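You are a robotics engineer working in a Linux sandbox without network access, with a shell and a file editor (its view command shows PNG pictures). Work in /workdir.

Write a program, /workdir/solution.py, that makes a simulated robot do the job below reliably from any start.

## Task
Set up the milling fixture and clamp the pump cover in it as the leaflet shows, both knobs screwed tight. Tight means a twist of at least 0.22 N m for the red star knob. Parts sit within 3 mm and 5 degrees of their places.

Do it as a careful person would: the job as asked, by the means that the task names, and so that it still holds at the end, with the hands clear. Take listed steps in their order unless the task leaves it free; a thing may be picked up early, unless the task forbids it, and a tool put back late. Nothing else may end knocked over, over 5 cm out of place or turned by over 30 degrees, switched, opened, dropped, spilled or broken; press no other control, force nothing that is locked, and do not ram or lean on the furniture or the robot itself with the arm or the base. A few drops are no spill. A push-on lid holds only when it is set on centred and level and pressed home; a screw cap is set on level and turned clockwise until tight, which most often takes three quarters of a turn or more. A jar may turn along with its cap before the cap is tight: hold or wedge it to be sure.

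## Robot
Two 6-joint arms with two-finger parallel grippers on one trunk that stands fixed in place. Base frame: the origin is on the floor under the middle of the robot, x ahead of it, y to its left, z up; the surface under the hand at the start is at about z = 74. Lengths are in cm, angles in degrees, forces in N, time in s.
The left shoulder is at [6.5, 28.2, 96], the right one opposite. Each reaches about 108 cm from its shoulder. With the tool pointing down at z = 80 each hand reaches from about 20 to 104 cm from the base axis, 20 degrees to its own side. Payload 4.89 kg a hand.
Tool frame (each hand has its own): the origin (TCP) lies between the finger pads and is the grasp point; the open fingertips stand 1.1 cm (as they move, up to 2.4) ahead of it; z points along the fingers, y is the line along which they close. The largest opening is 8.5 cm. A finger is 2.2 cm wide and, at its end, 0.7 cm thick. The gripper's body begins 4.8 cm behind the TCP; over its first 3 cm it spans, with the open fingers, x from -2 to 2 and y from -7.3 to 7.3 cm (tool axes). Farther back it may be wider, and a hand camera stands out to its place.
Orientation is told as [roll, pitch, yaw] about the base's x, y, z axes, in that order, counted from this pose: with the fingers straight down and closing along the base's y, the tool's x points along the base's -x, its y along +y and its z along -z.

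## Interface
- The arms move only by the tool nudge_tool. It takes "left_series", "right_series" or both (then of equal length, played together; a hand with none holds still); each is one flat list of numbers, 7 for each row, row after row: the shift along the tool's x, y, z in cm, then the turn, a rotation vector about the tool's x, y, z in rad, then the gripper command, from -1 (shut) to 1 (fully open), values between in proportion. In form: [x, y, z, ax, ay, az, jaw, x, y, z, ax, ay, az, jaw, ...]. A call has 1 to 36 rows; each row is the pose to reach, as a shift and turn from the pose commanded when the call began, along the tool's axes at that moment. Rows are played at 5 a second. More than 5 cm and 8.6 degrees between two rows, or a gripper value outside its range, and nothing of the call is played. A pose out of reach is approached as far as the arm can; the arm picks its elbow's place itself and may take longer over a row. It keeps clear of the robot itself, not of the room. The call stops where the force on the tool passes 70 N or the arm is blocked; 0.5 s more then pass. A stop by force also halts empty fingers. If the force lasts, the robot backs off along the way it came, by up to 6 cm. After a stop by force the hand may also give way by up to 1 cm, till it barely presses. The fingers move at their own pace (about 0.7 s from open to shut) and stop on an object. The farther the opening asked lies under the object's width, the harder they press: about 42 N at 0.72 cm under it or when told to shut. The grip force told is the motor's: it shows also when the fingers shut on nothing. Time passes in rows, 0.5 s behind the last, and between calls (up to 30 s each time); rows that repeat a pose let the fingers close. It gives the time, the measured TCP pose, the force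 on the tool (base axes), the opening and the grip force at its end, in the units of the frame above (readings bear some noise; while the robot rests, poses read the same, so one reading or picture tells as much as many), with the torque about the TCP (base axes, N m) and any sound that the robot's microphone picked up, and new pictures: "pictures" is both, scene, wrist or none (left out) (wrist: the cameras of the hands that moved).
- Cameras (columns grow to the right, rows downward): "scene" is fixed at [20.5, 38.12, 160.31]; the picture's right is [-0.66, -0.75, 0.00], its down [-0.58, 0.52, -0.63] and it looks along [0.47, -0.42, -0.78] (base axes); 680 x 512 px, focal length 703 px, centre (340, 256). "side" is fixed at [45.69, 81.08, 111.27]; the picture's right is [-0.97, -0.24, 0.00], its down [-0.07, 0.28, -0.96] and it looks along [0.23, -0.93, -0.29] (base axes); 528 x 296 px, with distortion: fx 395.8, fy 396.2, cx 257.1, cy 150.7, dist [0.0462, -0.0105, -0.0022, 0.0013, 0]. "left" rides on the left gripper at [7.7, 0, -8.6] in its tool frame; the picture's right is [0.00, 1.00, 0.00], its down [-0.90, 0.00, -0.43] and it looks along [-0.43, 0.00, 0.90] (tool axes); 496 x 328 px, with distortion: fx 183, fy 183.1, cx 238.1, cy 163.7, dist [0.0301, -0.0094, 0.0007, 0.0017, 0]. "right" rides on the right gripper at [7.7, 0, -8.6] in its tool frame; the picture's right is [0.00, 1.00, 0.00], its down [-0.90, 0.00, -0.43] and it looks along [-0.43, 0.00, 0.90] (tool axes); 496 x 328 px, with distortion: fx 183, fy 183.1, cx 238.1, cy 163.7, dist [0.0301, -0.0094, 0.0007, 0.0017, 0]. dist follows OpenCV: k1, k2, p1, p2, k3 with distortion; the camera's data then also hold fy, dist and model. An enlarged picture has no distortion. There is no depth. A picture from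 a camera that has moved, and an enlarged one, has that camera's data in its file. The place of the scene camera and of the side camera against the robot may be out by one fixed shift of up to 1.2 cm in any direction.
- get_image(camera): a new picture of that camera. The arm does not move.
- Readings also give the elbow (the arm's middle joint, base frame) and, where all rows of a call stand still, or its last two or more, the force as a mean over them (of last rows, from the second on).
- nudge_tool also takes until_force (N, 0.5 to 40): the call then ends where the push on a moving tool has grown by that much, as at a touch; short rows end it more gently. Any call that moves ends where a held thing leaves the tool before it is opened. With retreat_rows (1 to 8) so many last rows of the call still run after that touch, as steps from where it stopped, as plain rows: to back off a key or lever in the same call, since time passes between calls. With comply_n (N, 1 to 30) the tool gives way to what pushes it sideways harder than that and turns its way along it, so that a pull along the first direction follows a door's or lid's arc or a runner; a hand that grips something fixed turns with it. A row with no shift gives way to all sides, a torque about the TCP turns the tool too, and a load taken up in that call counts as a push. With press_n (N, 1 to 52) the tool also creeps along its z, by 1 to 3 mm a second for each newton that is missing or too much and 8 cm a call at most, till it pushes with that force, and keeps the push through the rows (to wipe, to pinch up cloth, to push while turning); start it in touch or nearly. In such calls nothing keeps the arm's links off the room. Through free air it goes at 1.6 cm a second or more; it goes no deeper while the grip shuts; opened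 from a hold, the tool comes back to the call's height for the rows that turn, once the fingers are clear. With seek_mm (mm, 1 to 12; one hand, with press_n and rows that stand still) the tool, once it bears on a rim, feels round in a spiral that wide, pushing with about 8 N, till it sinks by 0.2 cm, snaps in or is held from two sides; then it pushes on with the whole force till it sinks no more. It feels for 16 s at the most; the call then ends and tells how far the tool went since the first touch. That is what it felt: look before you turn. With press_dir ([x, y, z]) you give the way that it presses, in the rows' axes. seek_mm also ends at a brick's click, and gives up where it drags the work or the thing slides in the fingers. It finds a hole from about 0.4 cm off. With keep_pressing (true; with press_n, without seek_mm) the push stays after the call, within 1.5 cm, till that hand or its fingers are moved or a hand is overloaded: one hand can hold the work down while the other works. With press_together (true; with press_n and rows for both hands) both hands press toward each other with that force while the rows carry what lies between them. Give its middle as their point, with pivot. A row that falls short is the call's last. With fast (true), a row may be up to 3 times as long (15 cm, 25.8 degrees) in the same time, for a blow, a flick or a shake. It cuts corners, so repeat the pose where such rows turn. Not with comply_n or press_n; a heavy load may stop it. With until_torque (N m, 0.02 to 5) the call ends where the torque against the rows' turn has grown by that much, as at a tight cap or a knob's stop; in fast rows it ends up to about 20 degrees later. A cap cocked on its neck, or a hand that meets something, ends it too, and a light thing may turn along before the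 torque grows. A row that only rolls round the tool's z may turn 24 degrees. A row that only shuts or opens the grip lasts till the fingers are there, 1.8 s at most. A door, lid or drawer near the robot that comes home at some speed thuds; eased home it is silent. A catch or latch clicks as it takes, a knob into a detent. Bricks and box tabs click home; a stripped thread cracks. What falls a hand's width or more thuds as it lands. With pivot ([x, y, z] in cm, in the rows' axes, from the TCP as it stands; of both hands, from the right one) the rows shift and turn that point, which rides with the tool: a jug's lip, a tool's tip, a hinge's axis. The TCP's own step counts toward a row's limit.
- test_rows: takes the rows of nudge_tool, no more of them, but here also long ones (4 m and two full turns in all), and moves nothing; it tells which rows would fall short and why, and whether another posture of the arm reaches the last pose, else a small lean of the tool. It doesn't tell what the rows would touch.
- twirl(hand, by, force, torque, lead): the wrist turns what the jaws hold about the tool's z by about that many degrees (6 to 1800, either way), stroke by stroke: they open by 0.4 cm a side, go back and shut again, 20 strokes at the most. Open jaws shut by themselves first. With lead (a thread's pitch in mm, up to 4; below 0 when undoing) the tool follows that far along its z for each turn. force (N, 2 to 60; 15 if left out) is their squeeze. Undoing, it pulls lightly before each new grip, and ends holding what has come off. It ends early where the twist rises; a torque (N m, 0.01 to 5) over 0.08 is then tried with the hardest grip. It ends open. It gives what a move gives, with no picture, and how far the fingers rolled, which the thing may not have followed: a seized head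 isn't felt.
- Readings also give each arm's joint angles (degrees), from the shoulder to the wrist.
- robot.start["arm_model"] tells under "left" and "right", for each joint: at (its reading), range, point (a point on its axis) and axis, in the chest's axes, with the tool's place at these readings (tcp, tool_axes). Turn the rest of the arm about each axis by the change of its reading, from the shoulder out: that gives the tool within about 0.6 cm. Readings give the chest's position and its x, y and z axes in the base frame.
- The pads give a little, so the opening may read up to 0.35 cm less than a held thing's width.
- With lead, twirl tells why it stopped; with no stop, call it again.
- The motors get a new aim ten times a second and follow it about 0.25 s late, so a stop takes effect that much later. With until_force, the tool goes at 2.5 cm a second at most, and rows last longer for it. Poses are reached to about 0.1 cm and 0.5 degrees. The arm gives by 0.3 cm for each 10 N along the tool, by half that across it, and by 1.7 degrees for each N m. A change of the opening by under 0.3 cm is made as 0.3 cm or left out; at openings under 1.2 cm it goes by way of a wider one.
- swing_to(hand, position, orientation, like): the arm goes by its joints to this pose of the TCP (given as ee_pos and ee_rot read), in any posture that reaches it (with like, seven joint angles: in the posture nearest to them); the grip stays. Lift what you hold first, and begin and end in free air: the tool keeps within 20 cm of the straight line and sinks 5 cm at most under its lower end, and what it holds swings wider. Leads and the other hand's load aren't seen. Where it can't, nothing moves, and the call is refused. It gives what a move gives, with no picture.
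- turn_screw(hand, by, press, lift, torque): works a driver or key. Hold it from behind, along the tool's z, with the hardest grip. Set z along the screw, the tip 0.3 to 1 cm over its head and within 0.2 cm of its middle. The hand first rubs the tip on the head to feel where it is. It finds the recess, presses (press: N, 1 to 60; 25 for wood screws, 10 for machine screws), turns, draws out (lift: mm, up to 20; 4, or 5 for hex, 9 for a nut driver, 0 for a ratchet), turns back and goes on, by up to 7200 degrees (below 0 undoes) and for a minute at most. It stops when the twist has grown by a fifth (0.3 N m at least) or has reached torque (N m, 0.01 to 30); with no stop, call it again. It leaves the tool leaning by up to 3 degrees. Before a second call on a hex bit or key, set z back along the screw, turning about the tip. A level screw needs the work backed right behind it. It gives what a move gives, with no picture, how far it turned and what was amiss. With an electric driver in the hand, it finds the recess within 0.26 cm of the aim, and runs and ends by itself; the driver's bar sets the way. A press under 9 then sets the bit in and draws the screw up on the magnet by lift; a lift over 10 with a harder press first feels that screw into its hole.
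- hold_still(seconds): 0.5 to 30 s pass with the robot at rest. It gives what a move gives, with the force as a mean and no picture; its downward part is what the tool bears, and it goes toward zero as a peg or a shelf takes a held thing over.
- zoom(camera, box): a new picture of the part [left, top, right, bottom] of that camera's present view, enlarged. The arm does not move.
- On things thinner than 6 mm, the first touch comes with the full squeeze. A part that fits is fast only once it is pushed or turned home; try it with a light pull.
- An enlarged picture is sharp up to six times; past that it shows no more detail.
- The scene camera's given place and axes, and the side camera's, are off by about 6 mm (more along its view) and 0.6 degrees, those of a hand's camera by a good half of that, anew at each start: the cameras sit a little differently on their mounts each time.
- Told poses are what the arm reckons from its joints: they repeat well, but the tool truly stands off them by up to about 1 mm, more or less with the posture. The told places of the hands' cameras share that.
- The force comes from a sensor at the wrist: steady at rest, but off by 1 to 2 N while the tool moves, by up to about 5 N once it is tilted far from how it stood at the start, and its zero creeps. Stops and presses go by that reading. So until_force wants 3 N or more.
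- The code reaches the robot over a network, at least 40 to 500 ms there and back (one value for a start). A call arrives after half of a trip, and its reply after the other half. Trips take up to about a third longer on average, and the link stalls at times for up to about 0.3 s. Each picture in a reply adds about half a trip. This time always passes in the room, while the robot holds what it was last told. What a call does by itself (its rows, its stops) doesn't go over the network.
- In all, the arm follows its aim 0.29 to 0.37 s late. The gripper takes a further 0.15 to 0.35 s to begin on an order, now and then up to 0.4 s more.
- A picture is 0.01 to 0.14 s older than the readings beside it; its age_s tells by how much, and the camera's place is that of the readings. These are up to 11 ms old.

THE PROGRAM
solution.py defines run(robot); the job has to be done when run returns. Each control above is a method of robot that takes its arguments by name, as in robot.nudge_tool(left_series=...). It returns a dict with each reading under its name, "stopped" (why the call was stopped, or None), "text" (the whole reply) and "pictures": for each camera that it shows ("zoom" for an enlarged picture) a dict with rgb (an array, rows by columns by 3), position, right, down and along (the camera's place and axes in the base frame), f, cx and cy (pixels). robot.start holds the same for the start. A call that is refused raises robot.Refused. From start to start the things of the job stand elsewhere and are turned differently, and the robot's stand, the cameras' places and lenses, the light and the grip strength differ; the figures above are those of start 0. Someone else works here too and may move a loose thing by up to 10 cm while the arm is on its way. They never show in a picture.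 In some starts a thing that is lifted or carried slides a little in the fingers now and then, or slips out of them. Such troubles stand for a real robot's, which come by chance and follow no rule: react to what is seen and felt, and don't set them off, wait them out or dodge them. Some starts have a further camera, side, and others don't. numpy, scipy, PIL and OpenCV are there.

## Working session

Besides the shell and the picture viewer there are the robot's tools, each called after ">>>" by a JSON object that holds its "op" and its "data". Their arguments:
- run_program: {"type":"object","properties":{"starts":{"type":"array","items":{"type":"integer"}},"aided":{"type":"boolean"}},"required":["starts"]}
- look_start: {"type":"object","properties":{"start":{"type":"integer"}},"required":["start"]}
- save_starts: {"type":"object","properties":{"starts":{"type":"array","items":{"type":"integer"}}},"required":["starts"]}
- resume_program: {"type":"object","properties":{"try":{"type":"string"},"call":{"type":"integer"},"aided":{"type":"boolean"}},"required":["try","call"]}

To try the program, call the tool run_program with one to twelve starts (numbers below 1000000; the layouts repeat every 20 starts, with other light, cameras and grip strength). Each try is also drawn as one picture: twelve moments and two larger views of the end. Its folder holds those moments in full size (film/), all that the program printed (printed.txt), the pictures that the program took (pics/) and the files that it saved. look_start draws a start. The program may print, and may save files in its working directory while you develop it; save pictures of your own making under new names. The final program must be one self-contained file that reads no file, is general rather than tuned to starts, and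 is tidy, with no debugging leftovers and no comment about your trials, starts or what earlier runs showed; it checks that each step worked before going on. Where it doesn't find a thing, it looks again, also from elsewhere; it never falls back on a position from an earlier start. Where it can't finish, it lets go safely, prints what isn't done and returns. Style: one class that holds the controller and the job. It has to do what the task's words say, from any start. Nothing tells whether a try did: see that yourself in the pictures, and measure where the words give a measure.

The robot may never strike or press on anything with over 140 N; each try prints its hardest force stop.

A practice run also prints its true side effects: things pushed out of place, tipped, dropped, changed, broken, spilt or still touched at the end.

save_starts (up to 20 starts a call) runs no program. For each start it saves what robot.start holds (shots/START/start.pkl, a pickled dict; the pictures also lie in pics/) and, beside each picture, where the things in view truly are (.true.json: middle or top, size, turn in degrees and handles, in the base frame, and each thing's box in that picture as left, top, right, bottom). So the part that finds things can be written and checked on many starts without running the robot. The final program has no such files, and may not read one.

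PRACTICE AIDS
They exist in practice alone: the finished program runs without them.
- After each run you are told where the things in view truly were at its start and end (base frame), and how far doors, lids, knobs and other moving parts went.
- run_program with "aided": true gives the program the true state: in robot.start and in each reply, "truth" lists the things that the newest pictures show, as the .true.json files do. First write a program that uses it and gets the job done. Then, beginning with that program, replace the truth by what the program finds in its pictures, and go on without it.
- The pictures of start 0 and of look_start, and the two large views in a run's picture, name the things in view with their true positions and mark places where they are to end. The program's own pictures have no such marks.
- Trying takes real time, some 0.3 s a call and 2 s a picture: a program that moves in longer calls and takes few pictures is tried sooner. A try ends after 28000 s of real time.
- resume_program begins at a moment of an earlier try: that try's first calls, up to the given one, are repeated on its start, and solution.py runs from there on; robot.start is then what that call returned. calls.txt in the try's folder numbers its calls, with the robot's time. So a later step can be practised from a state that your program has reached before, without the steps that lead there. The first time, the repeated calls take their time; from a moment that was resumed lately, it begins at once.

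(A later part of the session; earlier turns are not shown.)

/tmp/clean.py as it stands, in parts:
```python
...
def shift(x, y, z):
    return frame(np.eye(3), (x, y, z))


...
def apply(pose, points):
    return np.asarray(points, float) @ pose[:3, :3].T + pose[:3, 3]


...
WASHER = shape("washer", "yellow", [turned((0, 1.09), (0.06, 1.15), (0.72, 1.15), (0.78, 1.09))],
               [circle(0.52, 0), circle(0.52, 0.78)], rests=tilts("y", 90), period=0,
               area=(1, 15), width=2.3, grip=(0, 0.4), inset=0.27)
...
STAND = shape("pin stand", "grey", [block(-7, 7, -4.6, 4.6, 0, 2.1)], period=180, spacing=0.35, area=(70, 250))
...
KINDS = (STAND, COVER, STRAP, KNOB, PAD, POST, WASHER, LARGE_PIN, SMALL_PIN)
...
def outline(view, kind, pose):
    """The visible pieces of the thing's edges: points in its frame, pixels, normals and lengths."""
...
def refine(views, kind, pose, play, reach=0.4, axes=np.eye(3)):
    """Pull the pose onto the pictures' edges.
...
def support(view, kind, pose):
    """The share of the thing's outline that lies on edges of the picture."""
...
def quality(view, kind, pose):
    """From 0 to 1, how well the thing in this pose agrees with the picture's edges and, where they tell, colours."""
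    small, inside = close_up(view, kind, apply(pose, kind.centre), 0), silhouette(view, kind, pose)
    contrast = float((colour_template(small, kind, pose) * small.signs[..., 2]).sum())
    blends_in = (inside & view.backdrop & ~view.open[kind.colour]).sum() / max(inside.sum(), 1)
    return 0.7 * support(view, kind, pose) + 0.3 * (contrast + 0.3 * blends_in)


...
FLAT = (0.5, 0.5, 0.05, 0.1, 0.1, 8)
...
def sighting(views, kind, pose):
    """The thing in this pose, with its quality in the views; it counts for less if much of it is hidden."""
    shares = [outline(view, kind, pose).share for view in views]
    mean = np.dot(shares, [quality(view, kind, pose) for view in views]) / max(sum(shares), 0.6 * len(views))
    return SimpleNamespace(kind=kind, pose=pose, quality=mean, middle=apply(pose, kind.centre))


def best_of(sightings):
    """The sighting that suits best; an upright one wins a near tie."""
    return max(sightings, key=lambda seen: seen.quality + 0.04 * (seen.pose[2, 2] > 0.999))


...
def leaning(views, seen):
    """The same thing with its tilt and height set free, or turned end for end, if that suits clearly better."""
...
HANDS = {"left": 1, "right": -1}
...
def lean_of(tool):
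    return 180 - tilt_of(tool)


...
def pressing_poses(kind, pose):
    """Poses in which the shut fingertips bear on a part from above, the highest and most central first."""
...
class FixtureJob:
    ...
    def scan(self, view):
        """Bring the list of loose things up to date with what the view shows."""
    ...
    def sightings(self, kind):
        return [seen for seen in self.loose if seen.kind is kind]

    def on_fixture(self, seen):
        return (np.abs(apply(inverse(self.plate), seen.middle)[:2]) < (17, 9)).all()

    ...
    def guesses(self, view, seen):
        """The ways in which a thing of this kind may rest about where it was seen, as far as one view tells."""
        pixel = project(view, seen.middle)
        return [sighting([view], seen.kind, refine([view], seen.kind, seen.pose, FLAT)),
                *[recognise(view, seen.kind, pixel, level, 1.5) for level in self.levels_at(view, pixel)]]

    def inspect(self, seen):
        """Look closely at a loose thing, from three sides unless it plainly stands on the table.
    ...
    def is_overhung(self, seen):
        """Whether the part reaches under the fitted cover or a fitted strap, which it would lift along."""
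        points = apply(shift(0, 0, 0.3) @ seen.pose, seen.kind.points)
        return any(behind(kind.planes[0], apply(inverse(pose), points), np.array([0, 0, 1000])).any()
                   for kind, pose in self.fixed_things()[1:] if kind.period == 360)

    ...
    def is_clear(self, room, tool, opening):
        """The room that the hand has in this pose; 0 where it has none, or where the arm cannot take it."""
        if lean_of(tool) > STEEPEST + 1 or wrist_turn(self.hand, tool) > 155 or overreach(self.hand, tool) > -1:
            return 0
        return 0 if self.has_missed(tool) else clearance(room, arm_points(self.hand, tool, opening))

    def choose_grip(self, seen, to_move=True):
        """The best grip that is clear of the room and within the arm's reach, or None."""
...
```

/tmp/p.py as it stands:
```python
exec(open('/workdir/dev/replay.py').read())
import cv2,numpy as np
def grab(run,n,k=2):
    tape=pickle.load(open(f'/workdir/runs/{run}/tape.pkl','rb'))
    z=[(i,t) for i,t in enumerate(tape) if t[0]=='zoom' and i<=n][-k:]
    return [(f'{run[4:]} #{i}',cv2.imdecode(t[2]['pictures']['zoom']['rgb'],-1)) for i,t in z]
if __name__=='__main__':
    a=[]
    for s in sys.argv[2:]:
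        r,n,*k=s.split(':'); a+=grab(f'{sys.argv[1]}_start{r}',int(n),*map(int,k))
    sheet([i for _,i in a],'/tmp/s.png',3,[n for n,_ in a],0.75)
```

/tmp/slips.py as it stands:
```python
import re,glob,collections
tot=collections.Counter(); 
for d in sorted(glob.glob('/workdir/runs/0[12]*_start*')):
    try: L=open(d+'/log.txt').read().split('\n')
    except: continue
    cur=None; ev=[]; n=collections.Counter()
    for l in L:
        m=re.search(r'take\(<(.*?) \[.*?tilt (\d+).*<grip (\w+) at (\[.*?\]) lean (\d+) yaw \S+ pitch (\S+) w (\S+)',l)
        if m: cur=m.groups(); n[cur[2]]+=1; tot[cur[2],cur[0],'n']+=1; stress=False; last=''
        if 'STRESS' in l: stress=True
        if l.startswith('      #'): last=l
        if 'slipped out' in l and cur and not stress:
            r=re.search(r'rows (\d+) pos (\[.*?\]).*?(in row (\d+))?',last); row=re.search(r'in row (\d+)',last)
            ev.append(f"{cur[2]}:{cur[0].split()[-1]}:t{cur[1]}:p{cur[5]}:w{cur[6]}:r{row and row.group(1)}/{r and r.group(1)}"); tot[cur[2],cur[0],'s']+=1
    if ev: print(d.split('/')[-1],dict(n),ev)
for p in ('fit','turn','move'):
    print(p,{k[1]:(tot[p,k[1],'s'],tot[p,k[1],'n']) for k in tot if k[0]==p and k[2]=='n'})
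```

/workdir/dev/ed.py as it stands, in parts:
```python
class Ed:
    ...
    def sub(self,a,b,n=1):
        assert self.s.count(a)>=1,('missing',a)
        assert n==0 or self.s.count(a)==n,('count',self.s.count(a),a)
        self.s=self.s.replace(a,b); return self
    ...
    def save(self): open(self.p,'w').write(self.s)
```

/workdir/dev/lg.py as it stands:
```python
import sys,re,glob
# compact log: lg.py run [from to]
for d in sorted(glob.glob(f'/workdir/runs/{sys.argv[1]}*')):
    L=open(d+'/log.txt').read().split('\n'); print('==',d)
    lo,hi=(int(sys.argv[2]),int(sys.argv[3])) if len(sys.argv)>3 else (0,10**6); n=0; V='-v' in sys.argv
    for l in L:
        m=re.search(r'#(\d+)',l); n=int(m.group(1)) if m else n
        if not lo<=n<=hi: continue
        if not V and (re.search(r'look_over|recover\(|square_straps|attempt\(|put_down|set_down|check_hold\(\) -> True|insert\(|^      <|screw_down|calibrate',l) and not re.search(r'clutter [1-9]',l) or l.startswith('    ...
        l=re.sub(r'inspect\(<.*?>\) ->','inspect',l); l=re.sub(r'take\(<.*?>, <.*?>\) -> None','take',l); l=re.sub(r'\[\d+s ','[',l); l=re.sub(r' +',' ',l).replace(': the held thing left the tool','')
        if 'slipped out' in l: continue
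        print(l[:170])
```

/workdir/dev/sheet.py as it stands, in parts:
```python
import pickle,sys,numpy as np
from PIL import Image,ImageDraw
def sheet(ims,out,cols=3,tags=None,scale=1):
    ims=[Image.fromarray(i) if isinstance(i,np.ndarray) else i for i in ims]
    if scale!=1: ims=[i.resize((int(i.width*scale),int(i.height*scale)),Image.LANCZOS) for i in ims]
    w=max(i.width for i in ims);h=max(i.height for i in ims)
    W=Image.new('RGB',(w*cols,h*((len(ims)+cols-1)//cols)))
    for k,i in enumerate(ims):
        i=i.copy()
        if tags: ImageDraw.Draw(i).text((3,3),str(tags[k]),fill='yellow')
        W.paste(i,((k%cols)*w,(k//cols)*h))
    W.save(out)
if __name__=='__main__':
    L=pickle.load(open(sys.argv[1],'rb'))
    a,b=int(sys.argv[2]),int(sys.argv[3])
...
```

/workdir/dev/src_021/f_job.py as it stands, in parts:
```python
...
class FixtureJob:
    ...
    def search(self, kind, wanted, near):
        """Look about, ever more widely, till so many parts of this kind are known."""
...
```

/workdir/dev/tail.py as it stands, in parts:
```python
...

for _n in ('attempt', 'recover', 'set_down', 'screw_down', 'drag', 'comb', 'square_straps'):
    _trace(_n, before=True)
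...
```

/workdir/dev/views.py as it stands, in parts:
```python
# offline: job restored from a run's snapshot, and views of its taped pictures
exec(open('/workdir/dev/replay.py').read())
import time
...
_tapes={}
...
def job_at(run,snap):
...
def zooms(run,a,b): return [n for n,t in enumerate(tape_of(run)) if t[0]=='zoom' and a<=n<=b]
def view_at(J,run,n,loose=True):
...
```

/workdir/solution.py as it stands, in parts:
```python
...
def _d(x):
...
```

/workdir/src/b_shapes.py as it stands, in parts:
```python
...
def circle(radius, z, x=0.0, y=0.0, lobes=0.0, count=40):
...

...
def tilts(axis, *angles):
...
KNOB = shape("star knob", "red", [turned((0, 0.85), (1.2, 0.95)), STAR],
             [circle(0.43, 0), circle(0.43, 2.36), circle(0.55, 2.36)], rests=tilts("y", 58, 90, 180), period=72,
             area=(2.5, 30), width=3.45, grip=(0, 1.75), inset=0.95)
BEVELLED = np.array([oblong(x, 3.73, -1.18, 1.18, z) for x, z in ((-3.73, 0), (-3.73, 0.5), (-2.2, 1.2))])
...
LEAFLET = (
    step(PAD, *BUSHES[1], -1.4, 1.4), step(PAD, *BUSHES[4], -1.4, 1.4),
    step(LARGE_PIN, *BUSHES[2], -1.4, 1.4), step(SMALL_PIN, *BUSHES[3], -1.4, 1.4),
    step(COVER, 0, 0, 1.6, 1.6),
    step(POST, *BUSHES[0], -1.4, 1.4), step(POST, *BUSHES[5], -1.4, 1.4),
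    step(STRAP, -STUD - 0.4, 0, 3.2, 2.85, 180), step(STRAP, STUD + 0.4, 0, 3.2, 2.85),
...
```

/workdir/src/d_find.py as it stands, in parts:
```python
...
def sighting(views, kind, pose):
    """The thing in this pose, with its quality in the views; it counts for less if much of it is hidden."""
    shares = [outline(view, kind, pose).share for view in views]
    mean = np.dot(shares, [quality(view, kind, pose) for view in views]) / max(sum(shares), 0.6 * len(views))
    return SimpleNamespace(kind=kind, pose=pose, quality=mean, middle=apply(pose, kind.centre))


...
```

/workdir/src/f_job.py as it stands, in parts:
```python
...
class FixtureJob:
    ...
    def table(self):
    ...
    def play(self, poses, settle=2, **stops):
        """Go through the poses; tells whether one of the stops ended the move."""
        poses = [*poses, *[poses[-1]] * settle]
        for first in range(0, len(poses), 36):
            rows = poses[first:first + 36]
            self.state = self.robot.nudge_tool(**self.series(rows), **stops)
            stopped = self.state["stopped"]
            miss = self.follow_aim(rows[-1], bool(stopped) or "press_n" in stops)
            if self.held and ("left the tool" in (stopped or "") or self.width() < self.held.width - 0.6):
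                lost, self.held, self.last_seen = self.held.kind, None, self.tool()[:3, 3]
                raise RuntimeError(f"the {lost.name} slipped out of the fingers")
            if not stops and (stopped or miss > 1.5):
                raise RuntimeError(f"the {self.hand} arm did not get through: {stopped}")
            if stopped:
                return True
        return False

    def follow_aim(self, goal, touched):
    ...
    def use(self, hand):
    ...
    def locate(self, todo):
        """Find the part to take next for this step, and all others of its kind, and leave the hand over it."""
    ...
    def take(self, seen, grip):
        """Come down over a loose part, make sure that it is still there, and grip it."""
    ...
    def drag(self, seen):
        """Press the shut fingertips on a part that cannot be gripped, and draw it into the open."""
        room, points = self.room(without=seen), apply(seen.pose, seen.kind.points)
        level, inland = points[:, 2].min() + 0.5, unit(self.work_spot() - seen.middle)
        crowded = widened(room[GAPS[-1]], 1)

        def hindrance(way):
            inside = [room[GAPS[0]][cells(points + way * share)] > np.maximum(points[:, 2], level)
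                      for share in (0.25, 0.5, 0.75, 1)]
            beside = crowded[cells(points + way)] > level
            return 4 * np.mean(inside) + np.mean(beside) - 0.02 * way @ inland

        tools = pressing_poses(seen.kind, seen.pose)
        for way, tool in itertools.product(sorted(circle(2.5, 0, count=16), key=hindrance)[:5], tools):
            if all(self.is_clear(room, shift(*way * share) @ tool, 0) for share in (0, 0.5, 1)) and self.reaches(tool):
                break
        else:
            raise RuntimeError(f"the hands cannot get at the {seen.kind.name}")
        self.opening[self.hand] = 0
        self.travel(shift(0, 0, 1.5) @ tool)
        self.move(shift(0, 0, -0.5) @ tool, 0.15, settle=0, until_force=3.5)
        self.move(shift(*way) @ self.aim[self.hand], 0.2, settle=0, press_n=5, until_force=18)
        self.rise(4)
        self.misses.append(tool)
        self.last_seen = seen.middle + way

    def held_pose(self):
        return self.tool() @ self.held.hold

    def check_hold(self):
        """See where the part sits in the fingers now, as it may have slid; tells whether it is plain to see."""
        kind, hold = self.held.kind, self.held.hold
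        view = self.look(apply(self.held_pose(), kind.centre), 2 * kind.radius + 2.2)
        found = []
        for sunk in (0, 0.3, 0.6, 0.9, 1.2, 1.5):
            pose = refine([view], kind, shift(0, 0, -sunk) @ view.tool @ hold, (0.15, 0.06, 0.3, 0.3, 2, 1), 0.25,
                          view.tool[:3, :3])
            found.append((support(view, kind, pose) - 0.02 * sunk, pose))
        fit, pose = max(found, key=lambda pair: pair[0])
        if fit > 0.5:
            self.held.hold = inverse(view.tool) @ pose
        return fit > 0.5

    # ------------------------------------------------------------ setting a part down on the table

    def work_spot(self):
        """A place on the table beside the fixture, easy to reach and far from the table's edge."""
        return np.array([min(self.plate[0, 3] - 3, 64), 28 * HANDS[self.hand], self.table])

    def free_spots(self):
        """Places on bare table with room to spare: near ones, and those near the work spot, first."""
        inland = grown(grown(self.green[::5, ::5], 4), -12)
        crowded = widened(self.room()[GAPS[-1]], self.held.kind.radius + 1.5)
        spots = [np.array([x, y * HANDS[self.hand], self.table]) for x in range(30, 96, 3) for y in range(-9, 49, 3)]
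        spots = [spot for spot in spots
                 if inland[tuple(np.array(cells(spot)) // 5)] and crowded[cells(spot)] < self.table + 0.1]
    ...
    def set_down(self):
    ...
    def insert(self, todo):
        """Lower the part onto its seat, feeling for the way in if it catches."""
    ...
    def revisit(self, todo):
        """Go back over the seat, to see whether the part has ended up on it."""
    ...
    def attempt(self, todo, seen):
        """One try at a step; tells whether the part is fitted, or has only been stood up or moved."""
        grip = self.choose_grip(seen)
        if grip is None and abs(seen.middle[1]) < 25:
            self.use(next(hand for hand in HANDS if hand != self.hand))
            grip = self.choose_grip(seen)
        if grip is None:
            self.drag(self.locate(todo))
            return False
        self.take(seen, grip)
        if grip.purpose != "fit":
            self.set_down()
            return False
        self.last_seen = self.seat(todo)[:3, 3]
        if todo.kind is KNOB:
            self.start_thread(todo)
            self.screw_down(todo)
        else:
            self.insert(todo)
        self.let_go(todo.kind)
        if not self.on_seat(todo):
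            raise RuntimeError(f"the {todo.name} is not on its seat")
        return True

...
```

```bash
cd /workdir; python3 dev/lg.py 027_start131 380 800 | grep -v -e 'on_seat' -e '^ <' -e square| cut -c1-130 | head -90
```

```text
== /workdir/runs/027_start131
 [#391 l] survey() -> None 
 [#394 r] look_over([74.26 -8.39 74.71]) -> ns clutter 75
 [#399 r] inspect <strap [74.2 -8.39 74.76] tilt 180 yaw -138 q 0.88> 
 [#404 r] take <grip move at [74.2 -8.39 76.74] lean 0 yaw 42 pitch 0 w 2.4 cost 5.7>
[#414 r] SNAP 420 strap (right)
 [#421 r] inspect <strap [ 57.03 -33. 74.78] tilt 179 yaw 175 q 0.89> 
 [#426 r] take <grip turn at [ 58.14 -33.09 76.82] lean 35 yaw -4 pitch -55 w 2.4 cost 5.2>
[#436 r] SNAP 442 strap (right)
 [#443 r] inspect <strap [ 56.99 -32.95 77.88] tilt 90 yaw 108 q 0.82> 
 [#448 r] take <grip turn at [ 57.58 -32.12 79.5 ] lean 40 yaw 55 pitch -50 w 2.4 cost 3.1>
[#458 r] SNAP 464 strap (right)
 [#461 r] inspect <strap [ 57.1 -32.96 74.72] tilt 0 yaw 54 q 0.86> 
 [#466 r] take <grip fit at [ 56.86 -33.28 76.68] lean 0 yaw 54 pitch 0 w 2.4 cost 0.4>
 #467 {} rows 26 pos [56.93, -28.11, 82.03] F [-0.2, -0.9, 0.1] Tz 0.01 w 0.0 STRESS row 3 
[#469 r] SNAP 476 strap (right)
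 [#474 r] inspect <strap [ 56.99 -31.52 74.73] tilt 0 yaw 44 q 0.83> 
 [#479 r] take <grip fit at [ 56.71 -31.8 76.69] lean 0 yaw 44 pitch 0 w 2.4 cost 0.4>
 #480 {} rows 24 pos [57.34, -9.98, 88.44] F [0.3, -1.2, -0.3] Tz 0.0 w 0.0 STRESS row 15 
[#486 r] SNAP 494 strap (right)
 [#509 l] survey() -> None 
 [#512 r] look_over([ 37.67 -30.81 74.72]) -> ns clutter 45
 [#513 r] inspect <strap [ 37.61 -30.87 74.73] tilt 0 yaw 37 q 0.81> 
 [#518 r] take <grip move at [ 38.14 -31.48 75.77] lean 0 yaw -53 pitch 0 w 7.4 cost 5.9>
[#523 r] SNAP 531 strap (right)
 [#525 r] look_over([ 38.17 -31.51 81.14]) -> ns clutter 38
 [#527 r] look_over([ 37.12 -31.2 74.72]) -> ns clutter 53
 [#528 r] inspect <strap [ 37.1 -31.17 74.72] tilt 0 yaw 37 q 0.80> 
 [#533 r] take <grip fit at [ 35.83 -32.14 76.68] lean 0 yaw 37 pitch 0 w 2.4 cost 1.1>
 #534 {} rows 25 pos [40.66, -26.63, 82.04] F [-0.5, -0.8, 0.1] Tz 0.01 w 0.0 STRESS row 3 
[#536 r] SNAP 545 strap (right)
 [#538 r] look_over([ 40.66 -26.63 82.04]) -> ns clutter 8
 [#540 r] look_over([ 37.98 -30.19 74.69]) -> ns clutter 40
 [#541 r] inspect <strap [ 38.07 -30.14 74.68] tilt 0 yaw -3 q 0.83> 
 [#546 r] take <grip fit at [ 37.67 -30.12 76.67] lean 0 yaw -3 pitch 0 w 2.4 cost 0.4>
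 #547 {} rows 23 pos [43.84, -23.4, 82.01] F [-0.8, -1.0, 0.2] Tz 0.01 w 0.0 STRESS row 4 
[#549 r] SNAP 559 strap (right)
 [#553 r] look_over([ 39.64 -28.27 74.7 ]) -> ns clutter 19
 [#554 r] inspect <strap [ 39.7 -28.23 74.71] tilt 0 yaw -30 q 0.84> 
 [#559 r] take <grip fit at [ 39.36 -28.03 76.67] lean 0 yaw -30 pitch 0 w 2.4 cost 0.3>
[#566 r] SNAP 576 washer (left)
 [#569 r] inspect <washer [ 53.63 -22.03 74.52] tilt 0 yaw 1 q 0.84> 
 [#574 r] take <grip fit at [ 53.63 -22.03 76.65] lean 0 yaw 9 pitch 0 w 2.3 cost 0.2>
[#581 r] SNAP 591 washer (left)
 [#590 r] inspect None 
 [#611 l] survey() -> None 
 [#619 r] inspect None 
[#619 r] comb(washer, fixture, <[57.39 -0.03 77.51] tilt 0.0 yaw -90.0>, (0, -3, 0)) ...
 [#628 r] inspect <washer [56.31 -7.53 78.67] tilt 90 yaw 128 q 0.51> 
 [#635 r] inspect None 
[#635 r] comb(washer, fixture, <[57.39 -0.03 77.51] tilt 0.0 yaw -90.0>, (-9, 3, 0)) ...
 [#646 r] inspect None 
 [#653 r] inspect None 
 [#661 l] inspect None 
 [#669 r] inspect None 
[#669 r] comb(washer, fixture, <[57.39 -0.03 77.51] tilt 0.0 yaw -90.0>, (9, 3, 0)) ...
 [#678 r] inspect None 
 [#685 r] inspect None 
 [#692 r] inspect None 
 [#699 r] inspect None 
[#699 r] comb(washer, pin stand, <[56.53 27.89 74.09] tilt 0.3 yaw 89.9>, (0, 0, 0)) ...
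 [#723 r] survey(70, 24) -> None 
 [#730 r] inspect None 
 [#751 l] survey(-70, 24) -> None 
 [#755 r] inspect <washer [ 58.82 -23.04 74.54] tilt 0 yaw -0 q 0.83> 
 [#760 r] take <grip fit at [ 58.82 -23.04 76.67] lean 0 yaw 12 pitch 0 w 2.3 cost 0.2>
[#767 r] SNAP 777 washer (right)
Stopped: time up
END t 2061.7 calls 767 cpu 386
```

```bash
cd /workdir; python3 dev/lg.py 027_start131 574 592 -v | cut -c1-210;  python3 /tmp/p.py 027 131:590:4 131:628:5
```

```text
== /workdir/runs/027_start131
 [#574 r] take <grip fit at [ 53.63 -22.03 76.65] lean 0 yaw 9 pitch 0 w 2.3 cost 0.2>
 #575 {} rows 25 pos [55.55, -6.52, 87.37] F [-0.7, -0.7, 0.5] Tz 0.0 w 0.0 stopped in row 13 (right hand); the commanded pose is now th 
[#575 r] recover(washer (left)) ...
[#577 r] square_straps() ...
 [#579 r] on_seat(strap (left), 0) -> <strap [57.43 8.94 81.37] tilt 0 yaw 90 q 0.81> 
 [#581 r] on_seat(strap (right), 0) -> <strap [57.35 -9.19 81.31] tilt 0 yaw -90 q 0.82> 
[#581 r] SNAP 591 washer (left)
 [#583 r] look_over([55.55 -6.52 87.37]) -> ns clutter 0
 [#585 r] look_over([56.32 -7.52 78.66]) -> ns clutter 0
 [#590 r] inspect None 
```

View /tmp/s.png

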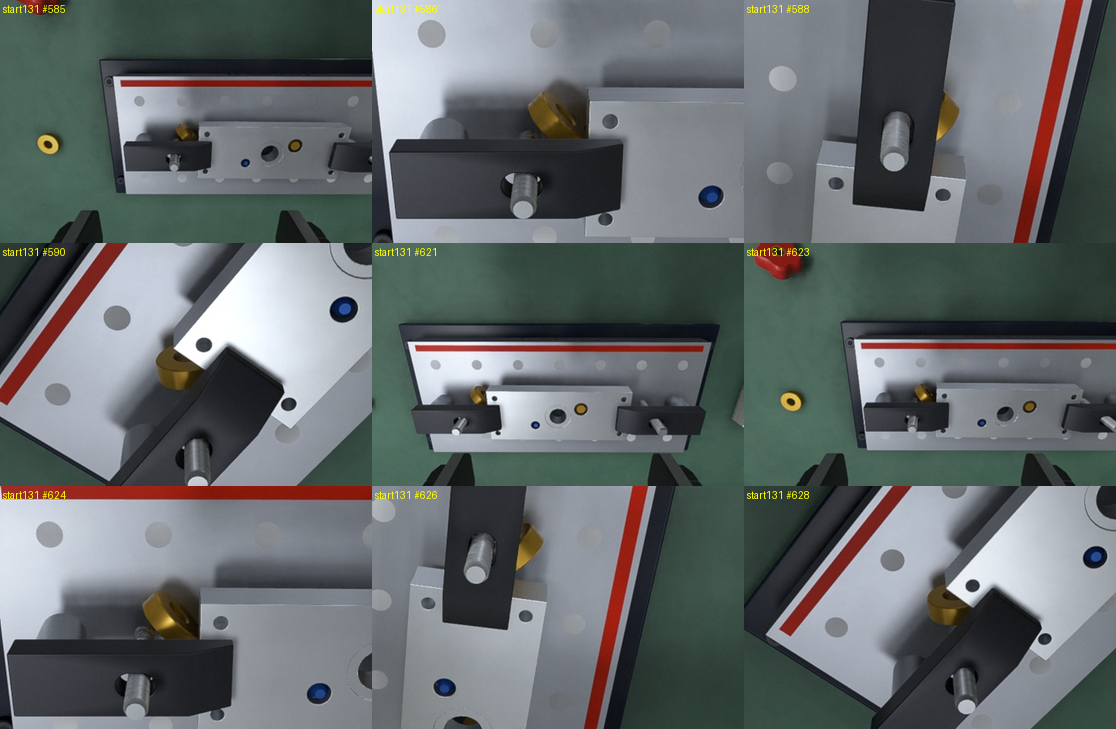

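```bash
cd /workdir; cat > /tmp/g2.py <<'E'
exec(open('/workdir/dev/views.py').read())
run='027_start131'
J=job_at(run,591); J.hand='right'; J.reaches=lambda *a,**k:True
v=view_at(J,run,583); J.scan(v); v=view_at(J,run,585); J.scan(v)
for s in J.loose: print(_d(s))
seen=min(J.sightings(WASHER),key=lambda s:np.linalg.norm(s.middle[:2]-(56.4,-7.5)))
views=[view_at(J,run,n) for n in (586,588,590)]
kind=WASHER
res=[leaning([view, *[other for other in views if other is not view]], sighting(views, kind, refine(views, kind, guess.pose, FLAT))) for view in views for guess in J.guesses(view, seen)]
for r in res: print(_d(r),[ (round(outline(v,kind,r.pose).share,2),round(quality(v,kind,r.pose),2),round(support(v,kind,r.pose),2)) for v in views])
best=best_of(res); J.loose=[s for s in J.loose if not J.on_fixture(s)]+[best]
print('overhung',J.is_overhung(best))
def opts():
    print('grip',_d(J.choose_grip(best)))
    room=J.room(without=best); tools=pressing_poses(kind,best.pose)
    ok=[t for t in tools if J.is_clear(room,t,0)]
    print(len(tools),len(ok),[(t[:3,3].round(1),round(lean_of(t))) for t in ok[:4]])
opts()
J.fitted.popitem(); print('overhung',J.is_overhung(best)); opts()
E
python3 /tmp/g2.py; python3 /tmp/slips.py | tail -30
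```

```text
<washer [ 58.78 -23.04  74.53] tilt 0 yaw 0 q 0.87>
<pin stand [56.49 27.91 75.13] tilt 0 yaw 90 q 0.91>
<star knob [ 44.82 -20.6   75.26] tilt 51 yaw -162 q 0.84>
<star knob [ 41.18 -34.06  75.29] tilt 0 yaw 62 q 0.80>
<washer [56.32 -7.52 78.66] tilt 90 yaw 138 q 0.77>
<washer [56.3  -7.53 78.67] tilt 90 yaw -57 q 0.49> [(np.float64(0.67), np.float64(0.77), 0.79), (np.float64(0.22), np.float64(0.7), 0.9), (np.float64(0.29), np.float64(0.72), 0.83)]
<washer [56.3  -7.53 78.67] tilt 90 yaw -64 q 0.49> [(np.float64(0.67), np.float64(0.77), 0.79), (np.float64(0.22), np.float64(0.7), 0.9), (np.float64(0.29), np.float64(0.72), 0.83)]
<washer [ 56.16 -10.03  83.06] tilt 90 yaw -163 q 0.15> [(np.float64(0.52), np.float64(0.07), 0.11), (np.float64(0.82), np.float64(0.28), 0.31), (np.float64(0.16), np.float64(0.05), 0.07)]
<washer [56.3  -7.53 78.67] tilt 90 yaw 146 q 0.49> [(np.float64(0.67), np.float64(0.77), 0.79), (np.float64(0.22), np.float64(0.7), 0.9), (np.float64(0.29), np.float64(0.72), 0.83)]
<washer [54.73 -6.28 81.86] tilt 90 yaw 26 q 0.19> [(np.float64(0.42), np.float64(0.21), 0.29), (np.float64(0.78), np.float64(0.04), 0.09), (np.float64(0.75), np.float64(0.35), 0.34)]
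overhung True
grip None
2348 0 []
overhung True
grip None
2348 12 [(array([55.3, -8. , 82.2]), 0), (array([55.3, -8. , 82.2]), 0), (array([55.6, -8.5, 82.2]), 0), (array([55.3, -8.2, 82.2]), 0)]
021_start69 {'fit': 6, 'turn': 4, 'move': 2} ['turn:pad:t90:p55:w2.4:r6/23', 'turn:pad:t90:p55:w2.4:r33/36']
022_start61 {'fit': 11, 'move': 3, 'turn': 2} ['fit:pad:t0:p0:w2.4:r5/19', 'turn:cover:t179:p-55:w5.0:r13/19']
022_start62 {'fit': 10, 'turn': 1} ['fit:pin:t0:p0:w2.0:r5/23']
022_start63 {'fit': 9, 'turn': 2, 'move': 1} ['fit:pad:t0:p0:w2.4:r5/18']
022_start65 {'fit': 6} ['fit:pin:t0:p0:w2.0:r9/20']
022_start67 {'fit': 13, 'turn': 7, 'move': 2} ['fit:post:t0:p0:w1.8:r5/18', 'turn:post:t90:p-55:w1.8:r5/25', 'fit:post:t0:p0:w1.8:r19/36']
022_start69 {'fit': 12, 'turn': 5} ['turn:pad:t180:p-50:w2.4:r6/25', 'fit:post:t0:p0:w1.8:r5/36']
023_start79 {'fit': 9, 'move': 5, 'turn': 6} ['turn:pin:t90:p-50:w2.0:r15/22', 'turn:pin:t90:p-50:w2.0:r28/36']
023_start83 {'fit': 5, 'move': 4, 'turn': 6} ['move:pad:t90:p0:w2.4:r6/13', 'turn:pad:t90:p55:w2.4:r4/20']
023_start86 {'fit': 10, 'turn': 8, 'move': 3} ['fit:pad:t0:p0:w2.4:r5/27']
024_start100 {'fit': 14} ['fit:strap:t0:p0:w2.4:r9/22']
024_start104 {'fit': 16} ['fit:pad:t0:p0:w2.4:r10/26', 'fit:strap:t0:p0:w2.4:r4/28', 'fit:washer:t0:p0:w2.3:r5/20']
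024_start108 {'fit': 14, 'move': 1, 'turn': 2} ['fit:pin:t0:p0:w2.0:r6/28', 'turn:pin:t90:p55:w2.0:r31/36']
024_start111 {'fit': 14} ['fit:washer:t0:p0:w2.3:r11/19']
025_start120 {'fit': 10, 'move': 2, 'turn': 1} ['fit:post:t0:p0:w1.8:r5/19', 'fit:strap:t0:p0:w2.4:r5/25']
025_start121 {'fit': 14} ['fit:post:t0:p0:w1.8:r5/31']
025_start122 {'fit': 16, 'turn': 4} ['fit:pad:t0:p0:w2.4:r7/20', 'fit:post:t0:p0:w1.8:r13/36', 'fit:washer:t0:p0:w2.3:r8/23']
025_start123 {'fit': 16, 'turn': 4, 'move': 2} ['fit:pad:t0:p0:w2.4:r16/18', 'fit:pin:t0:p0:w2.0:r9/31', 'turn:post:t90:p-55:w1.8:r5/25', 'fit:washer:t0:p0:w2.3:r7/26']
026_start120 {'fit': 15, 'turn': 2} ['fit:pin:t0:p0:w2.0:r5/21', 'fit:post:t0:p0:w1.8:r6/20', 'fit:post:t0:p0:w1.8:r11/28']
026_start127 {'fit': 15, 'turn': 4, 'move': 8} ['fit:post:t0:p0:w1.8:r4/26', 'fit:post:t0:p0:w1.8:r5/26', 'move:strap:t90:p0:w1.2:r4/13']
026_start131 {'fit': 13, 'turn': 1, 'move': 3} ['fit:pad:t0:p0:w2.4:r9/32']
026_start133 {'fit': 15, 'move': 9} ['move:strap:t90:p0:w1.2:r4/13']
027_start127 {'fit': 24, 'move': 5, 'turn': 6} ['fit:pad:t0:p0:w2.4:r6/35']
027_start131 {'fit': 21, 'move': 6, 'turn': 2} ['move:strap:t0:p0:w7.4:r3/22', 'move:strap:t0:p0:w7.4:r3/14', 'fit:washer:t0:p0:w2.3:r13/25']
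027_start136 {'fit': 17, 'move': 2} ['move:washer:t0:p0:w2.3:r5/20']
027_start139 {'fit': 23, 'move': 2} ['fit:knob:t0:p0:w3.5:r10/25']
027_start141 {'fit': 24, 'move': 3} ['fit:strap:t0:p0:w2.4:r5/16', 'move:washer:t0:p0:w2.3:r14/21']
fit {'rest pad': (15, 271), 'large pin': (9, 125), 'small pin': (3, 117), 'pump cover': (0, 119), 'heel post': (11, 191), 'strap': (5, 222), 'washer': (6, 141), 'star knob': (1, 118)}
turn {'rest pad': (7, 144), 'small pin': (2, 26), 'strap': (0, 19), 'heel post': (2, 30), 'large pin': (1, 26), 'washer': (1, 3), 'star knob': (0, 17), 'pump cover': (1, 5)}
move {'small pin': (0, 11), 'rest pad': (1, 24), 'large pin': (0, 7), 'washer': (2, 8), 'star knob': (0, 2), 'heel post': (0, 12), 'pump cover': (0, 13), 'strap': (4, 74)}
```

```bash
cd /workdir; grep -c "inspect(.*-> None" runs/027_*/log.txt; cat dev/replay.py; cat dev/keep.py
```

```text
runs/027_start120/log.txt:3
runs/027_start126/log.txt:0
runs/027_start127/log.txt:1
runs/027_start130/log.txt:0
runs/027_start131/log.txt:12
runs/027_start133/log.txt:0
runs/027_start135/log.txt:1
runs/027_start136/log.txt:0
runs/027_start137/log.txt:0
runs/027_start138/log.txt:1
runs/027_start139/log.txt:1
runs/027_start141/log.txt:0
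# usage: exec; J,P = replay('012_start5', 126) -> job state when call 127 is about to be made
import pickle,io,contextlib as _cl,sys
sys.path.insert(0,'/workdir/dev')
from sheet import sheet
def load_code(run=None):
    src=open(f'/workdir/runs/{run}/solution.py').read() if run else ''.join(open(f).read() for f in sorted(__import__('glob').glob('/workdir/src/[a-f]_*.py')))+open('/workdir/dev/tail.py').read()
    exec(compile(src,'sol','exec'),globals())
def replay(run,upto,quiet=True):
    tape=pickle.load(open(f'/workdir/runs/{run}/tape.pkl','rb'))
    P=_Proxy(None,tape,upto); J=FixtureJob(P); J.views=[]; P.job=J; P.base=0; P.until=99
    if len(tape[0])>3:
        _,S,st=tape[0][3]; _restore(J,pickle.load(open(S[0],'rb'))[S[1]]); J.state=_unstrip(st)
    old=J.view_of
    def vo(pic):
        v=old(pic); v.rgb=pic['rgb']; v.n=P.n; J.views.append(v); del J.views[:-12]; return v
    J.view_of=vo
    try:
        with _cl.redirect_stdout(io.StringIO() if quiet else sys.stdout): J.run()
    except SystemExit as e: print(e)
    return J,P
def draw(view,items,k=1):
    im=cv2.resize(view.rgb,None,fx=k,fy=k,interpolation=cv2.INTER_CUBIC).copy()
    for kind,pose,*c in items:
        for p in outline(view,kind,pose).pixels: cv2.circle(im,tuple(int(v) for v in ((p+.5)*k-.5)*16),10,c[0] if c else (255,0,255),-1,cv2.LINE_AA,4)
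    return im
def pics(run,ns,out='/tmp/s.png',cols=3,scale=1):
    tape=pickle.load(open(f'/workdir/runs/{run}/tape.pkl','rb'))
    z=[(n,cv2.imdecode(t[2]['pictures']['zoom']['rgb'],-1)) for n,t in enumerate(tape) if t[0]=='zoom' and n in ns and not isinstance(t[2],str)]
    sheet([i for _,i in z],out,cols,[n for n,_ in z],scale)
import sys,pickle
for a in sys.argv[1:]:
    r,n=a.split(':'); n=int(n)
    pickle.dump({n:pickle.load(open(f'/workdir/runs/{r}/snaps.pkl','rb'))[n]},open(f'/workdir/snaps/{r}_{n}.pkl','wb'))
```

```bash
cd /workdir; cat > /tmp/g3.py <<'E'
exec(open('/workdir/dev/views.py').read())
import re,glob,os
kinds={k.name:k for k in KINDS}
def sighting(views, kind, pose):
    shares = [outline(view, kind, pose).share for view in views]
    tot=np.dot(shares, [quality(view, kind, pose) for view in views])
    return SimpleNamespace(kind=kind, pose=pose, quality=tot / max(sum(shares), 0.3+0.3 * len(views)), old=tot / max(sum(shares), 0.6 * len(views)), sh=np.round(shares,2), middle=apply(pose, kind.centre))
for f in sorted(glob.glob('/workdir/runs/02[4-7]_*/log.txt'))[int(sys.argv[1])::2]:
    run=f.split('/')[-2]; snap=None; L=open(f).read().split('\n')
    for i,l in enumerate(L):
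        if m:=re.search(r'SNAP (\d+)',l): snap=int(m[1])
        if m:=re.search(r'#(\d+) .\] inspect\(<([a-z ]+) \[([^\]]*)\].*-> None',l):
            n=int(m[1]); kind=kinds[m[2]]; mid=np.array(m[3].split(),float)
            J=job_at(run,snap); J.loose=[s for s in J.loose if s.kind is STAND]
            views=[view_at(J,run,k) for k in zooms(run,0,n)[-3:]]
            seen=SimpleNamespace(kind=kind,pose=shift(*mid-kind.centre),middle=mid)
            best=best_of(leaning([view, *[other for other in views if other is not view]], sighting(views, kind, refine(views, kind, guess.pose, FLAT))) for view in views for guess in J.guesses(view, seen))
            print(run,n,_d(best),'old %.2f'%best.old,best.sh,flush=True)
    _tapes.clear()
E
(OMP_NUM_THREADS=1 timeout 550 python3 /tmp/g3.py 0 > /tmp/o0 2>&1 & OMP_NUM_THREADS=1 timeout 550 python3 /tmp/g3.py 1 > /tmp/o1 2>&1; wait); cat /tmp/o0 /tmp/o1
```

```text
026_start131 248 <strap [55.1   0.87 80.44] tilt 2 yaw 92 q 0.29> old 0.29 [0.74 0.78 0.57]
026_start131 413 <strap [50.56  7.54 77.67] tilt 152 yaw -162 q 0.34> old 0.34 [0.7  0.65 0.8 ]
026_start131 420 <strap [58.7   6.58 76.88] tilt 174 yaw 0 q 0.36> old 0.24 [0.51 0.25 0.32]
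026_start131 427 <strap [53.4   7.57 83.85] tilt 93 yaw 170 q 0.31> old 0.31 [0.78 0.67 0.38]
026_start131 546 <strap [58.44  6.57 77.98] tilt 0 yaw -0 q 0.27> old 0.25 [0.66 0.44 0.6 ]
026_start133 280 <strap [60.37  9.23 78.04] tilt 0 yaw -108 q 0.31> old 0.30 [0.61 0.55 0.56]
026_start133 287 <strap [60.35  6.06 81.23] tilt 5 yaw -114 q 0.48> old 0.48 [0.78 0.8  0.82]
027_start120 171 <strap [95.85 19.73 75.87] tilt 107 yaw 24 q 0.30> old 0.30 [1. 1. 1.]
027_start120 508 <star knob [ 80.59 -11.53  76.06] tilt 148 yaw 20 q 0.69> old 0.69 [0.85 0.87 0.83]
027_start120 537 <star knob [ 80.37 -11.34  75.08] tilt 0 yaw 11 q 0.51> old 0.51 [0.82 0.79 0.82]
027_start127 350 <strap [61.17 -7.5  81.24] tilt 0 yaw 94 q 0.21> old 0.21 [0.55 0.68 0.6 ]
027_start131 590 <washer [56.47 -8.   78.68] tilt 0 yaw 1 q 0.32> old 0.21 [0.49 0.22 0.32]
027_start131 619 <washer [56.31 -7.52 78.68] tilt 90 yaw -52 q 0.61> old 0.41 [0.63 0.15 0.22]
027_start131 635 <washer [56.2  -7.43 78.69] tilt 0 yaw 1 q 0.33> old 0.22 [0.43 0.27 0.27]
027_start131 646 <washer [55.16 -3.59 78.59] tilt 0 yaw 0 q 0.15> old 0.10 [0.36 0.23 0.35]
027_start131 653 <washer [55.31 -3.86 78.41] tilt 0 yaw 0 q 0.15> old 0.10 [0.31 0.17 0.31]
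027_start131 661 <washer [56.    8.07 81.76] tilt 90 yaw 167 q 0.18> old 0.12 [0.39 0.21 0.6 ]
027_start131 669 <washer [56.19 -7.4  78.68] tilt 0 yaw 0 q 0.32> old 0.21 [0.43 0.25 0.26]
027_start131 678 <washer [55.73 -7.89 78.67] tilt 90 yaw 28 q 0.34> old 0.34 [0.89 0.67 0.67]
027_start131 685 <washer [56.21 -7.67 77.85] tilt 53 yaw 38 q 0.45> old 0.32 [0.33 0.7  0.25]
027_start131 692 <washer [56.14 -7.72 77.79] tilt 120 yaw 34 q 0.46> old 0.34 [0.37 0.69 0.25]
027_start131 699 <washer [56.39 -7.66 78.28] tilt 22 yaw 2 q 0.38> old 0.26 [0.21 0.47 0.27]
027_start131 730 <washer [56.3  -7.52 78.7 ] tilt 90 yaw -132 q 0.74> old 0.49 [0.67 0.22 0.29]
027_start135 216 <strap [70.89 -8.24 81.29] tilt 0 yaw -86 q 0.20> old 0.20 [0.62 0.68 0.49]
027_start139 484 <washer [ 52.85 -11.2   77.71] tilt 124 yaw 144 q 0.64> old 0.64 [0.63 0.63 0.62]
027_start138 181 <strap [31.45 19.92 77.18] tilt 89 yaw 90 q 0.30> old 0.30 [1. 1. 1.]
```

```bash
cd /workdir; python3 dev/lg.py 027_start120 490 560 -v | grep -v -e on_seat -e square -e recover| cut -c1-170 | head -40; python3 dev/lg.py 027_start139 465 520 -v | grep -v -e on_seat -e square -e recover| cut -c1-170 | head -40; python3 /tmp/p.py 027 120:508:3 120:537:3 139:484:3
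```

```text
== /workdir/runs/027_start120
 #491 {'until_force': 7} rows 9 pos [81.65, -18.93, 77.19] F [0.0, -0.2, -0.4] Tz 0.02 w 4.49 
 [#492 r] take <grip fit at [ 81.75 -18.94 77.16] lean 0 yaw 5 pitch 0 w 3.5 cost 0.2>
 #493 {} rows 18 pos [73.22, -5.05, 88.85] F [-0.1, -0.5, -0.4] Tz 0.01 w 0.0 STRESS row 9 
[#499 r] SNAP 508 star knob (right)
 [#501 r] look_over([73.22 -5.05 88.85]) -> ns clutter 0
 [#503 r] look_over([ 80.84 -11.72 75.57]) -> ns clutter 0
 [#508 r] inspect None 
 [#529 l] survey() -> None 
 <pin stand [71.54 32.89 75.04] tilt 0 yaw 90 q 0.92>
 <star knob [ 80.29 -11.32 75.06] tilt 11 yaw 5 q 0.65>
 <unknown thing [ 46.08 -56.2 76.05] tilt 0 yaw 0 q 0.00>
 [#532 r] look_over([ 80.29 -11.32 75.06]) -> ns clutter 0
 [#537 r] inspect None 
[#537 r] comb(star knob, fixture, <[72.44 4.99 77.45] tilt 0.0 yaw -90.0>, (0, -3, 0)) ...
 [#540 l] look_over([69.44 4.99 77.45]) -> ns clutter 0
 [#543 r] look_over([ 79.96 -11.7 75.68]) -> ns clutter 0
 [#548 r] inspect <star knob [ 80.36 -11.35 75.24] tilt 0 yaw 12 q 0.51> 
 [#550 r] look_over([ 80.36 -11.35 75.24]) -> ns clutter 0
 [#555 r] inspect <star knob [ 80.36 -11.41 75.99] tilt 167 yaw 13 q 0.54> 
[#555 r] attempt(star knob (right), <star knob [ 80.36 -11.41 75.99] tilt 167 yaw 13 q 0.54>) ...
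 #559 {'until_force': 7} rows 12 pos [80.99, -12.28, 77.25] F [1.0, 0.1, -0.2] Tz 0.1 w 4.49 
 [#560 r] take <grip turn at [ 80.95 -12.22 77.19] lean 48 yaw -30 pitch -50 w 3.5 cost 6.1>
[#560 r] set_down() ...
== /workdir/runs/027_start139
 [#466 r] inspect <washer [ 55.21 -11.12 77.92] tilt 0 yaw -1 q 0.84> 
[#466 r] drag(<washer [ 55.21 -11.12 77.92] tilt 0 yaw -1 q 0.84>) ...
 #469 {'until_force': 3.5} rows 14 pos [54.99, -11.13, 80.58] F [-0.1, -0.2, 0.5] Tz 0.01 w 0.0 stopped in row 14 (right hand): the force on the tool changed by as much a
 #470 {'press_n': 5, 'until_force': 18} rows 13 pos [52.58, -11.13, 80.58] F [1.7, -0.9, 5.0] Tz 0.0 w 0.0 
[#477 r] SNAP 486 washer (right)
 [#479 r] look_over([ 55.21 -11.12 77.92]) -> ns clutter 0
 [#484 r] inspect None 
 [#486 r] look_over([ 52.75 -11.12 77.9 ]) -> ns clutter 0
 [#491 r] inspect <washer [ 52.74 -11.11 77.93] tilt 0 yaw -1 q 0.87> 
[#491 r] attempt(washer (right), <washer [ 52.74 -11.11 77.93] tilt 0 yaw -1 q 0.87>) ...
 #495 {'until_force': 7} rows 7 pos [52.74, -11.14, 80.04] F [-0.1, 0.6, 0.6] Tz 0.03 w 3.25 
 [#496 r] take <grip fit at [ 52.74 -11.11 80.06] lean 0 yaw 6 pitch 0 w 2.3 cost 0.2>
 #497 {} rows 18 pos [56.18, -9.23, 87.47] F [0.0, -0.1, 0.1] Tz 0.01 w 0.0 STRESS row 7 
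[#505 r] SNAP 515 washer (right)
 [#507 r] look_over([56.18 -9.23 87.47]) -> ns clutter 0
 [#509 r] look_over([54.91 -9.62 77.89]) -> ns clutter 0
 [#514 r] inspect <washer [54.94 -9.61 77.91] tilt 0 yaw -1 q 0.90> 
[#514 r] attempt(washer (right), <washer [54.94 -9.61 77.91] tilt 0 yaw -1 q 0.90>) ...
 #518 {'until_force': 7} rows 7 pos [54.52, -9.59, 80.14] F [0.1, 0.1, 0.9] Tz 0.0 w 2.84 
 [#519 r] take <grip move at [54.51 -9.61 80.11] lean 0 yaw 0 pitch 0 w 2.3 cost 7.5>
[#519 r] set_down() ...
```

View /tmp/s.png

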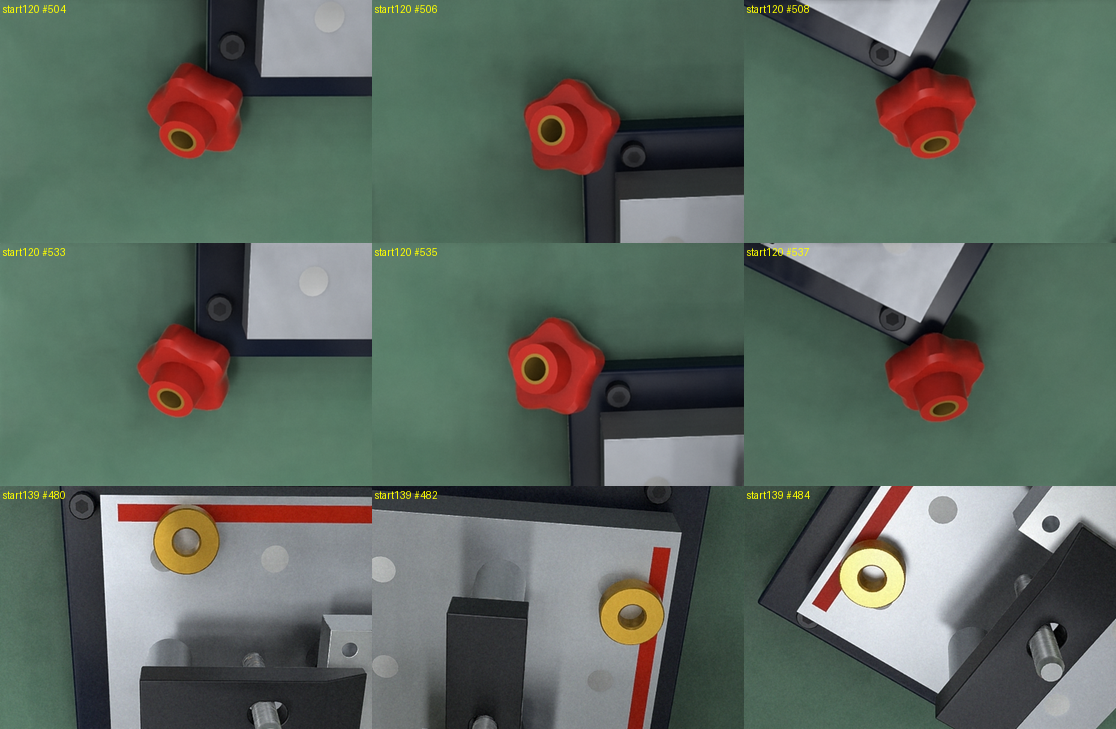

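```bash
cd /workdir; cat > /tmp/e2.py <<'E'
import sys; sys.path.insert(0,'/workdir/dev')
from ed import Ed
e=Ed('d_find.py')
e.sub('''    mean = np.dot(shares, [quality(view, kind, pose) for view in views]) / max(sum(shares), 0.6 * len(views))
''','''    mean = np.dot(shares, [quality(view, kind, pose) for view in views]) / max(sum(shares), 0.3 + 0.3 * len(views))
''')
e.save()
e=Ed('b_shapes.py')
e.sub('''             [circle(0.43, 0), circle(0.43, 2.36), circle(0.55, 2.36)], rests=tilts("y", 58, 90, 180), period=72,
             area''','''             [circle(0.43, 0), circle(0.43, 2.36), circle(0.55, 2.36)], rests=tilts("y", 58, 90, 180, 150),
             period=72, area''')
e.save()
e=Ed('f_job.py')
e.sub('''        """Press the shut fingertips on a part that cannot be gripped, and draw it into the open."""''',
'''        """Press the shut fingertips on a part and draw it into the open; tells whether there was room for that."""''')
e.sub('''            raise RuntimeError(f"the hands cannot get at the {seen.kind.name}")
        self.opening''','''            return False
        self.opening''')
e.sub('''        self.last_seen = seen.middle + way
''','''        self.last_seen = seen.middle + way
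        return True

    def get_hold(self, todo, seen):
        """Take a part with either hand; tells whether it is held. One that neither can grip is only freed."""
        grip = self.choose_grip(seen)
        if grip is None and abs(seen.middle[1]) < 25:
            self.use(next(hand for hand in HANDS if hand != self.hand))
            grip = self.choose_grip(seen)
        if grip:
            self.take(seen, grip)
        elif not self.drag(seen := self.locate(todo)):
            self.dig_out(todo, seen)
        return grip is not None

    def dig_out(self, todo, seen):
        """Take the washers and straps off again, and put the part that has rolled under them on the table."""
        on_top = [done for done in LEAFLET[:-7:-1] if done.name in self.fitted]
        if not on_top or on_top[0].kind is KNOB or not self.on_fixture(seen) or seen.quality < 0.6:
            raise RuntimeError(f"the hands cannot get at the {seen.kind.name}")
        for done in on_top:
            seen = self.revisit(done)
            del self.fitted[done.name]
            if seen and self.get_hold(done, seen):
                self.set_down()
        for _ in range(5):
            if not self.on_fixture(seen := self.locate(todo)):
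                return
            if self.get_hold(todo, seen):
                self.set_down()
''')
e.sub('''        grip = self.choose_grip(seen)
        if grip is None and abs(seen.middle[1]) < 25:
            self.use(next(hand for hand in HANDS if hand != self.hand))
            grip = self.choose_grip(seen)
        if grip is None:
            self.drag(self.locate(todo))
            return False
        self.take(seen, grip)
        if grip.purpose != "fit":
''','''        if not self.get_hold(todo, seen):
            return False
        if self.held.purpose != "fit":
''')
e.save()
E
python3 /tmp/e2.py; sed -i "s/'drag', 'comb'/'drag', 'dig_out', 'comb'/" dev/tail.py
cat > /tmp/g4.py <<'E'
exec(open('/workdir/dev/views.py').read())
run='027_start120'
for n,mid in ((508,(80.84,-11.72,75.57)),(537,(80.29,-11.32,75.06)),(548,(79.96,-11.7,75.68))):
    J=job_at(run,508); kind=KNOB; mid=np.array(mid)
    v=view_at(J,run,zooms(run,0,n)[-4]); J.scan(v); print([_d(s) for s in J.sightings(KNOB)])
    views=[view_at(J,run,k) for k in zooms(run,0,n)[-3:]]
    seen=SimpleNamespace(kind=kind,pose=shift(*mid-kind.centre),middle=mid)
    t=time.time()
    best=best_of(leaning([view, *[other for other in views if other is not view]], sighting(views, kind, refine(views, kind, guess.pose, FLAT))) for view in views for guess in J.guesses(view, seen))
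    print(_d(best),time.time()-t)
E
python3 /tmp/g4.py
```

```text
['<star knob [ 80.7  -11.57  75.76] tilt 149 yaw -57 q 0.80>']
<star knob [ 80.6  -11.53  76.06] tilt 148 yaw -59 q 0.69> 9.989885807037354
['<star knob [ 80.68 -11.58  75.68] tilt 148 yaw -57 q 0.79>']
<star knob [ 80.59 -11.54  76.03] tilt 148 yaw -59 q 0.70> 9.088876008987427
['<star knob [ 80.68 -11.57  75.75] tilt 148 yaw -57 q 0.80>']
<star knob [ 80.58 -11.54  76.05] tilt 148 yaw -60 q 0.72> 9.713714599609375
```

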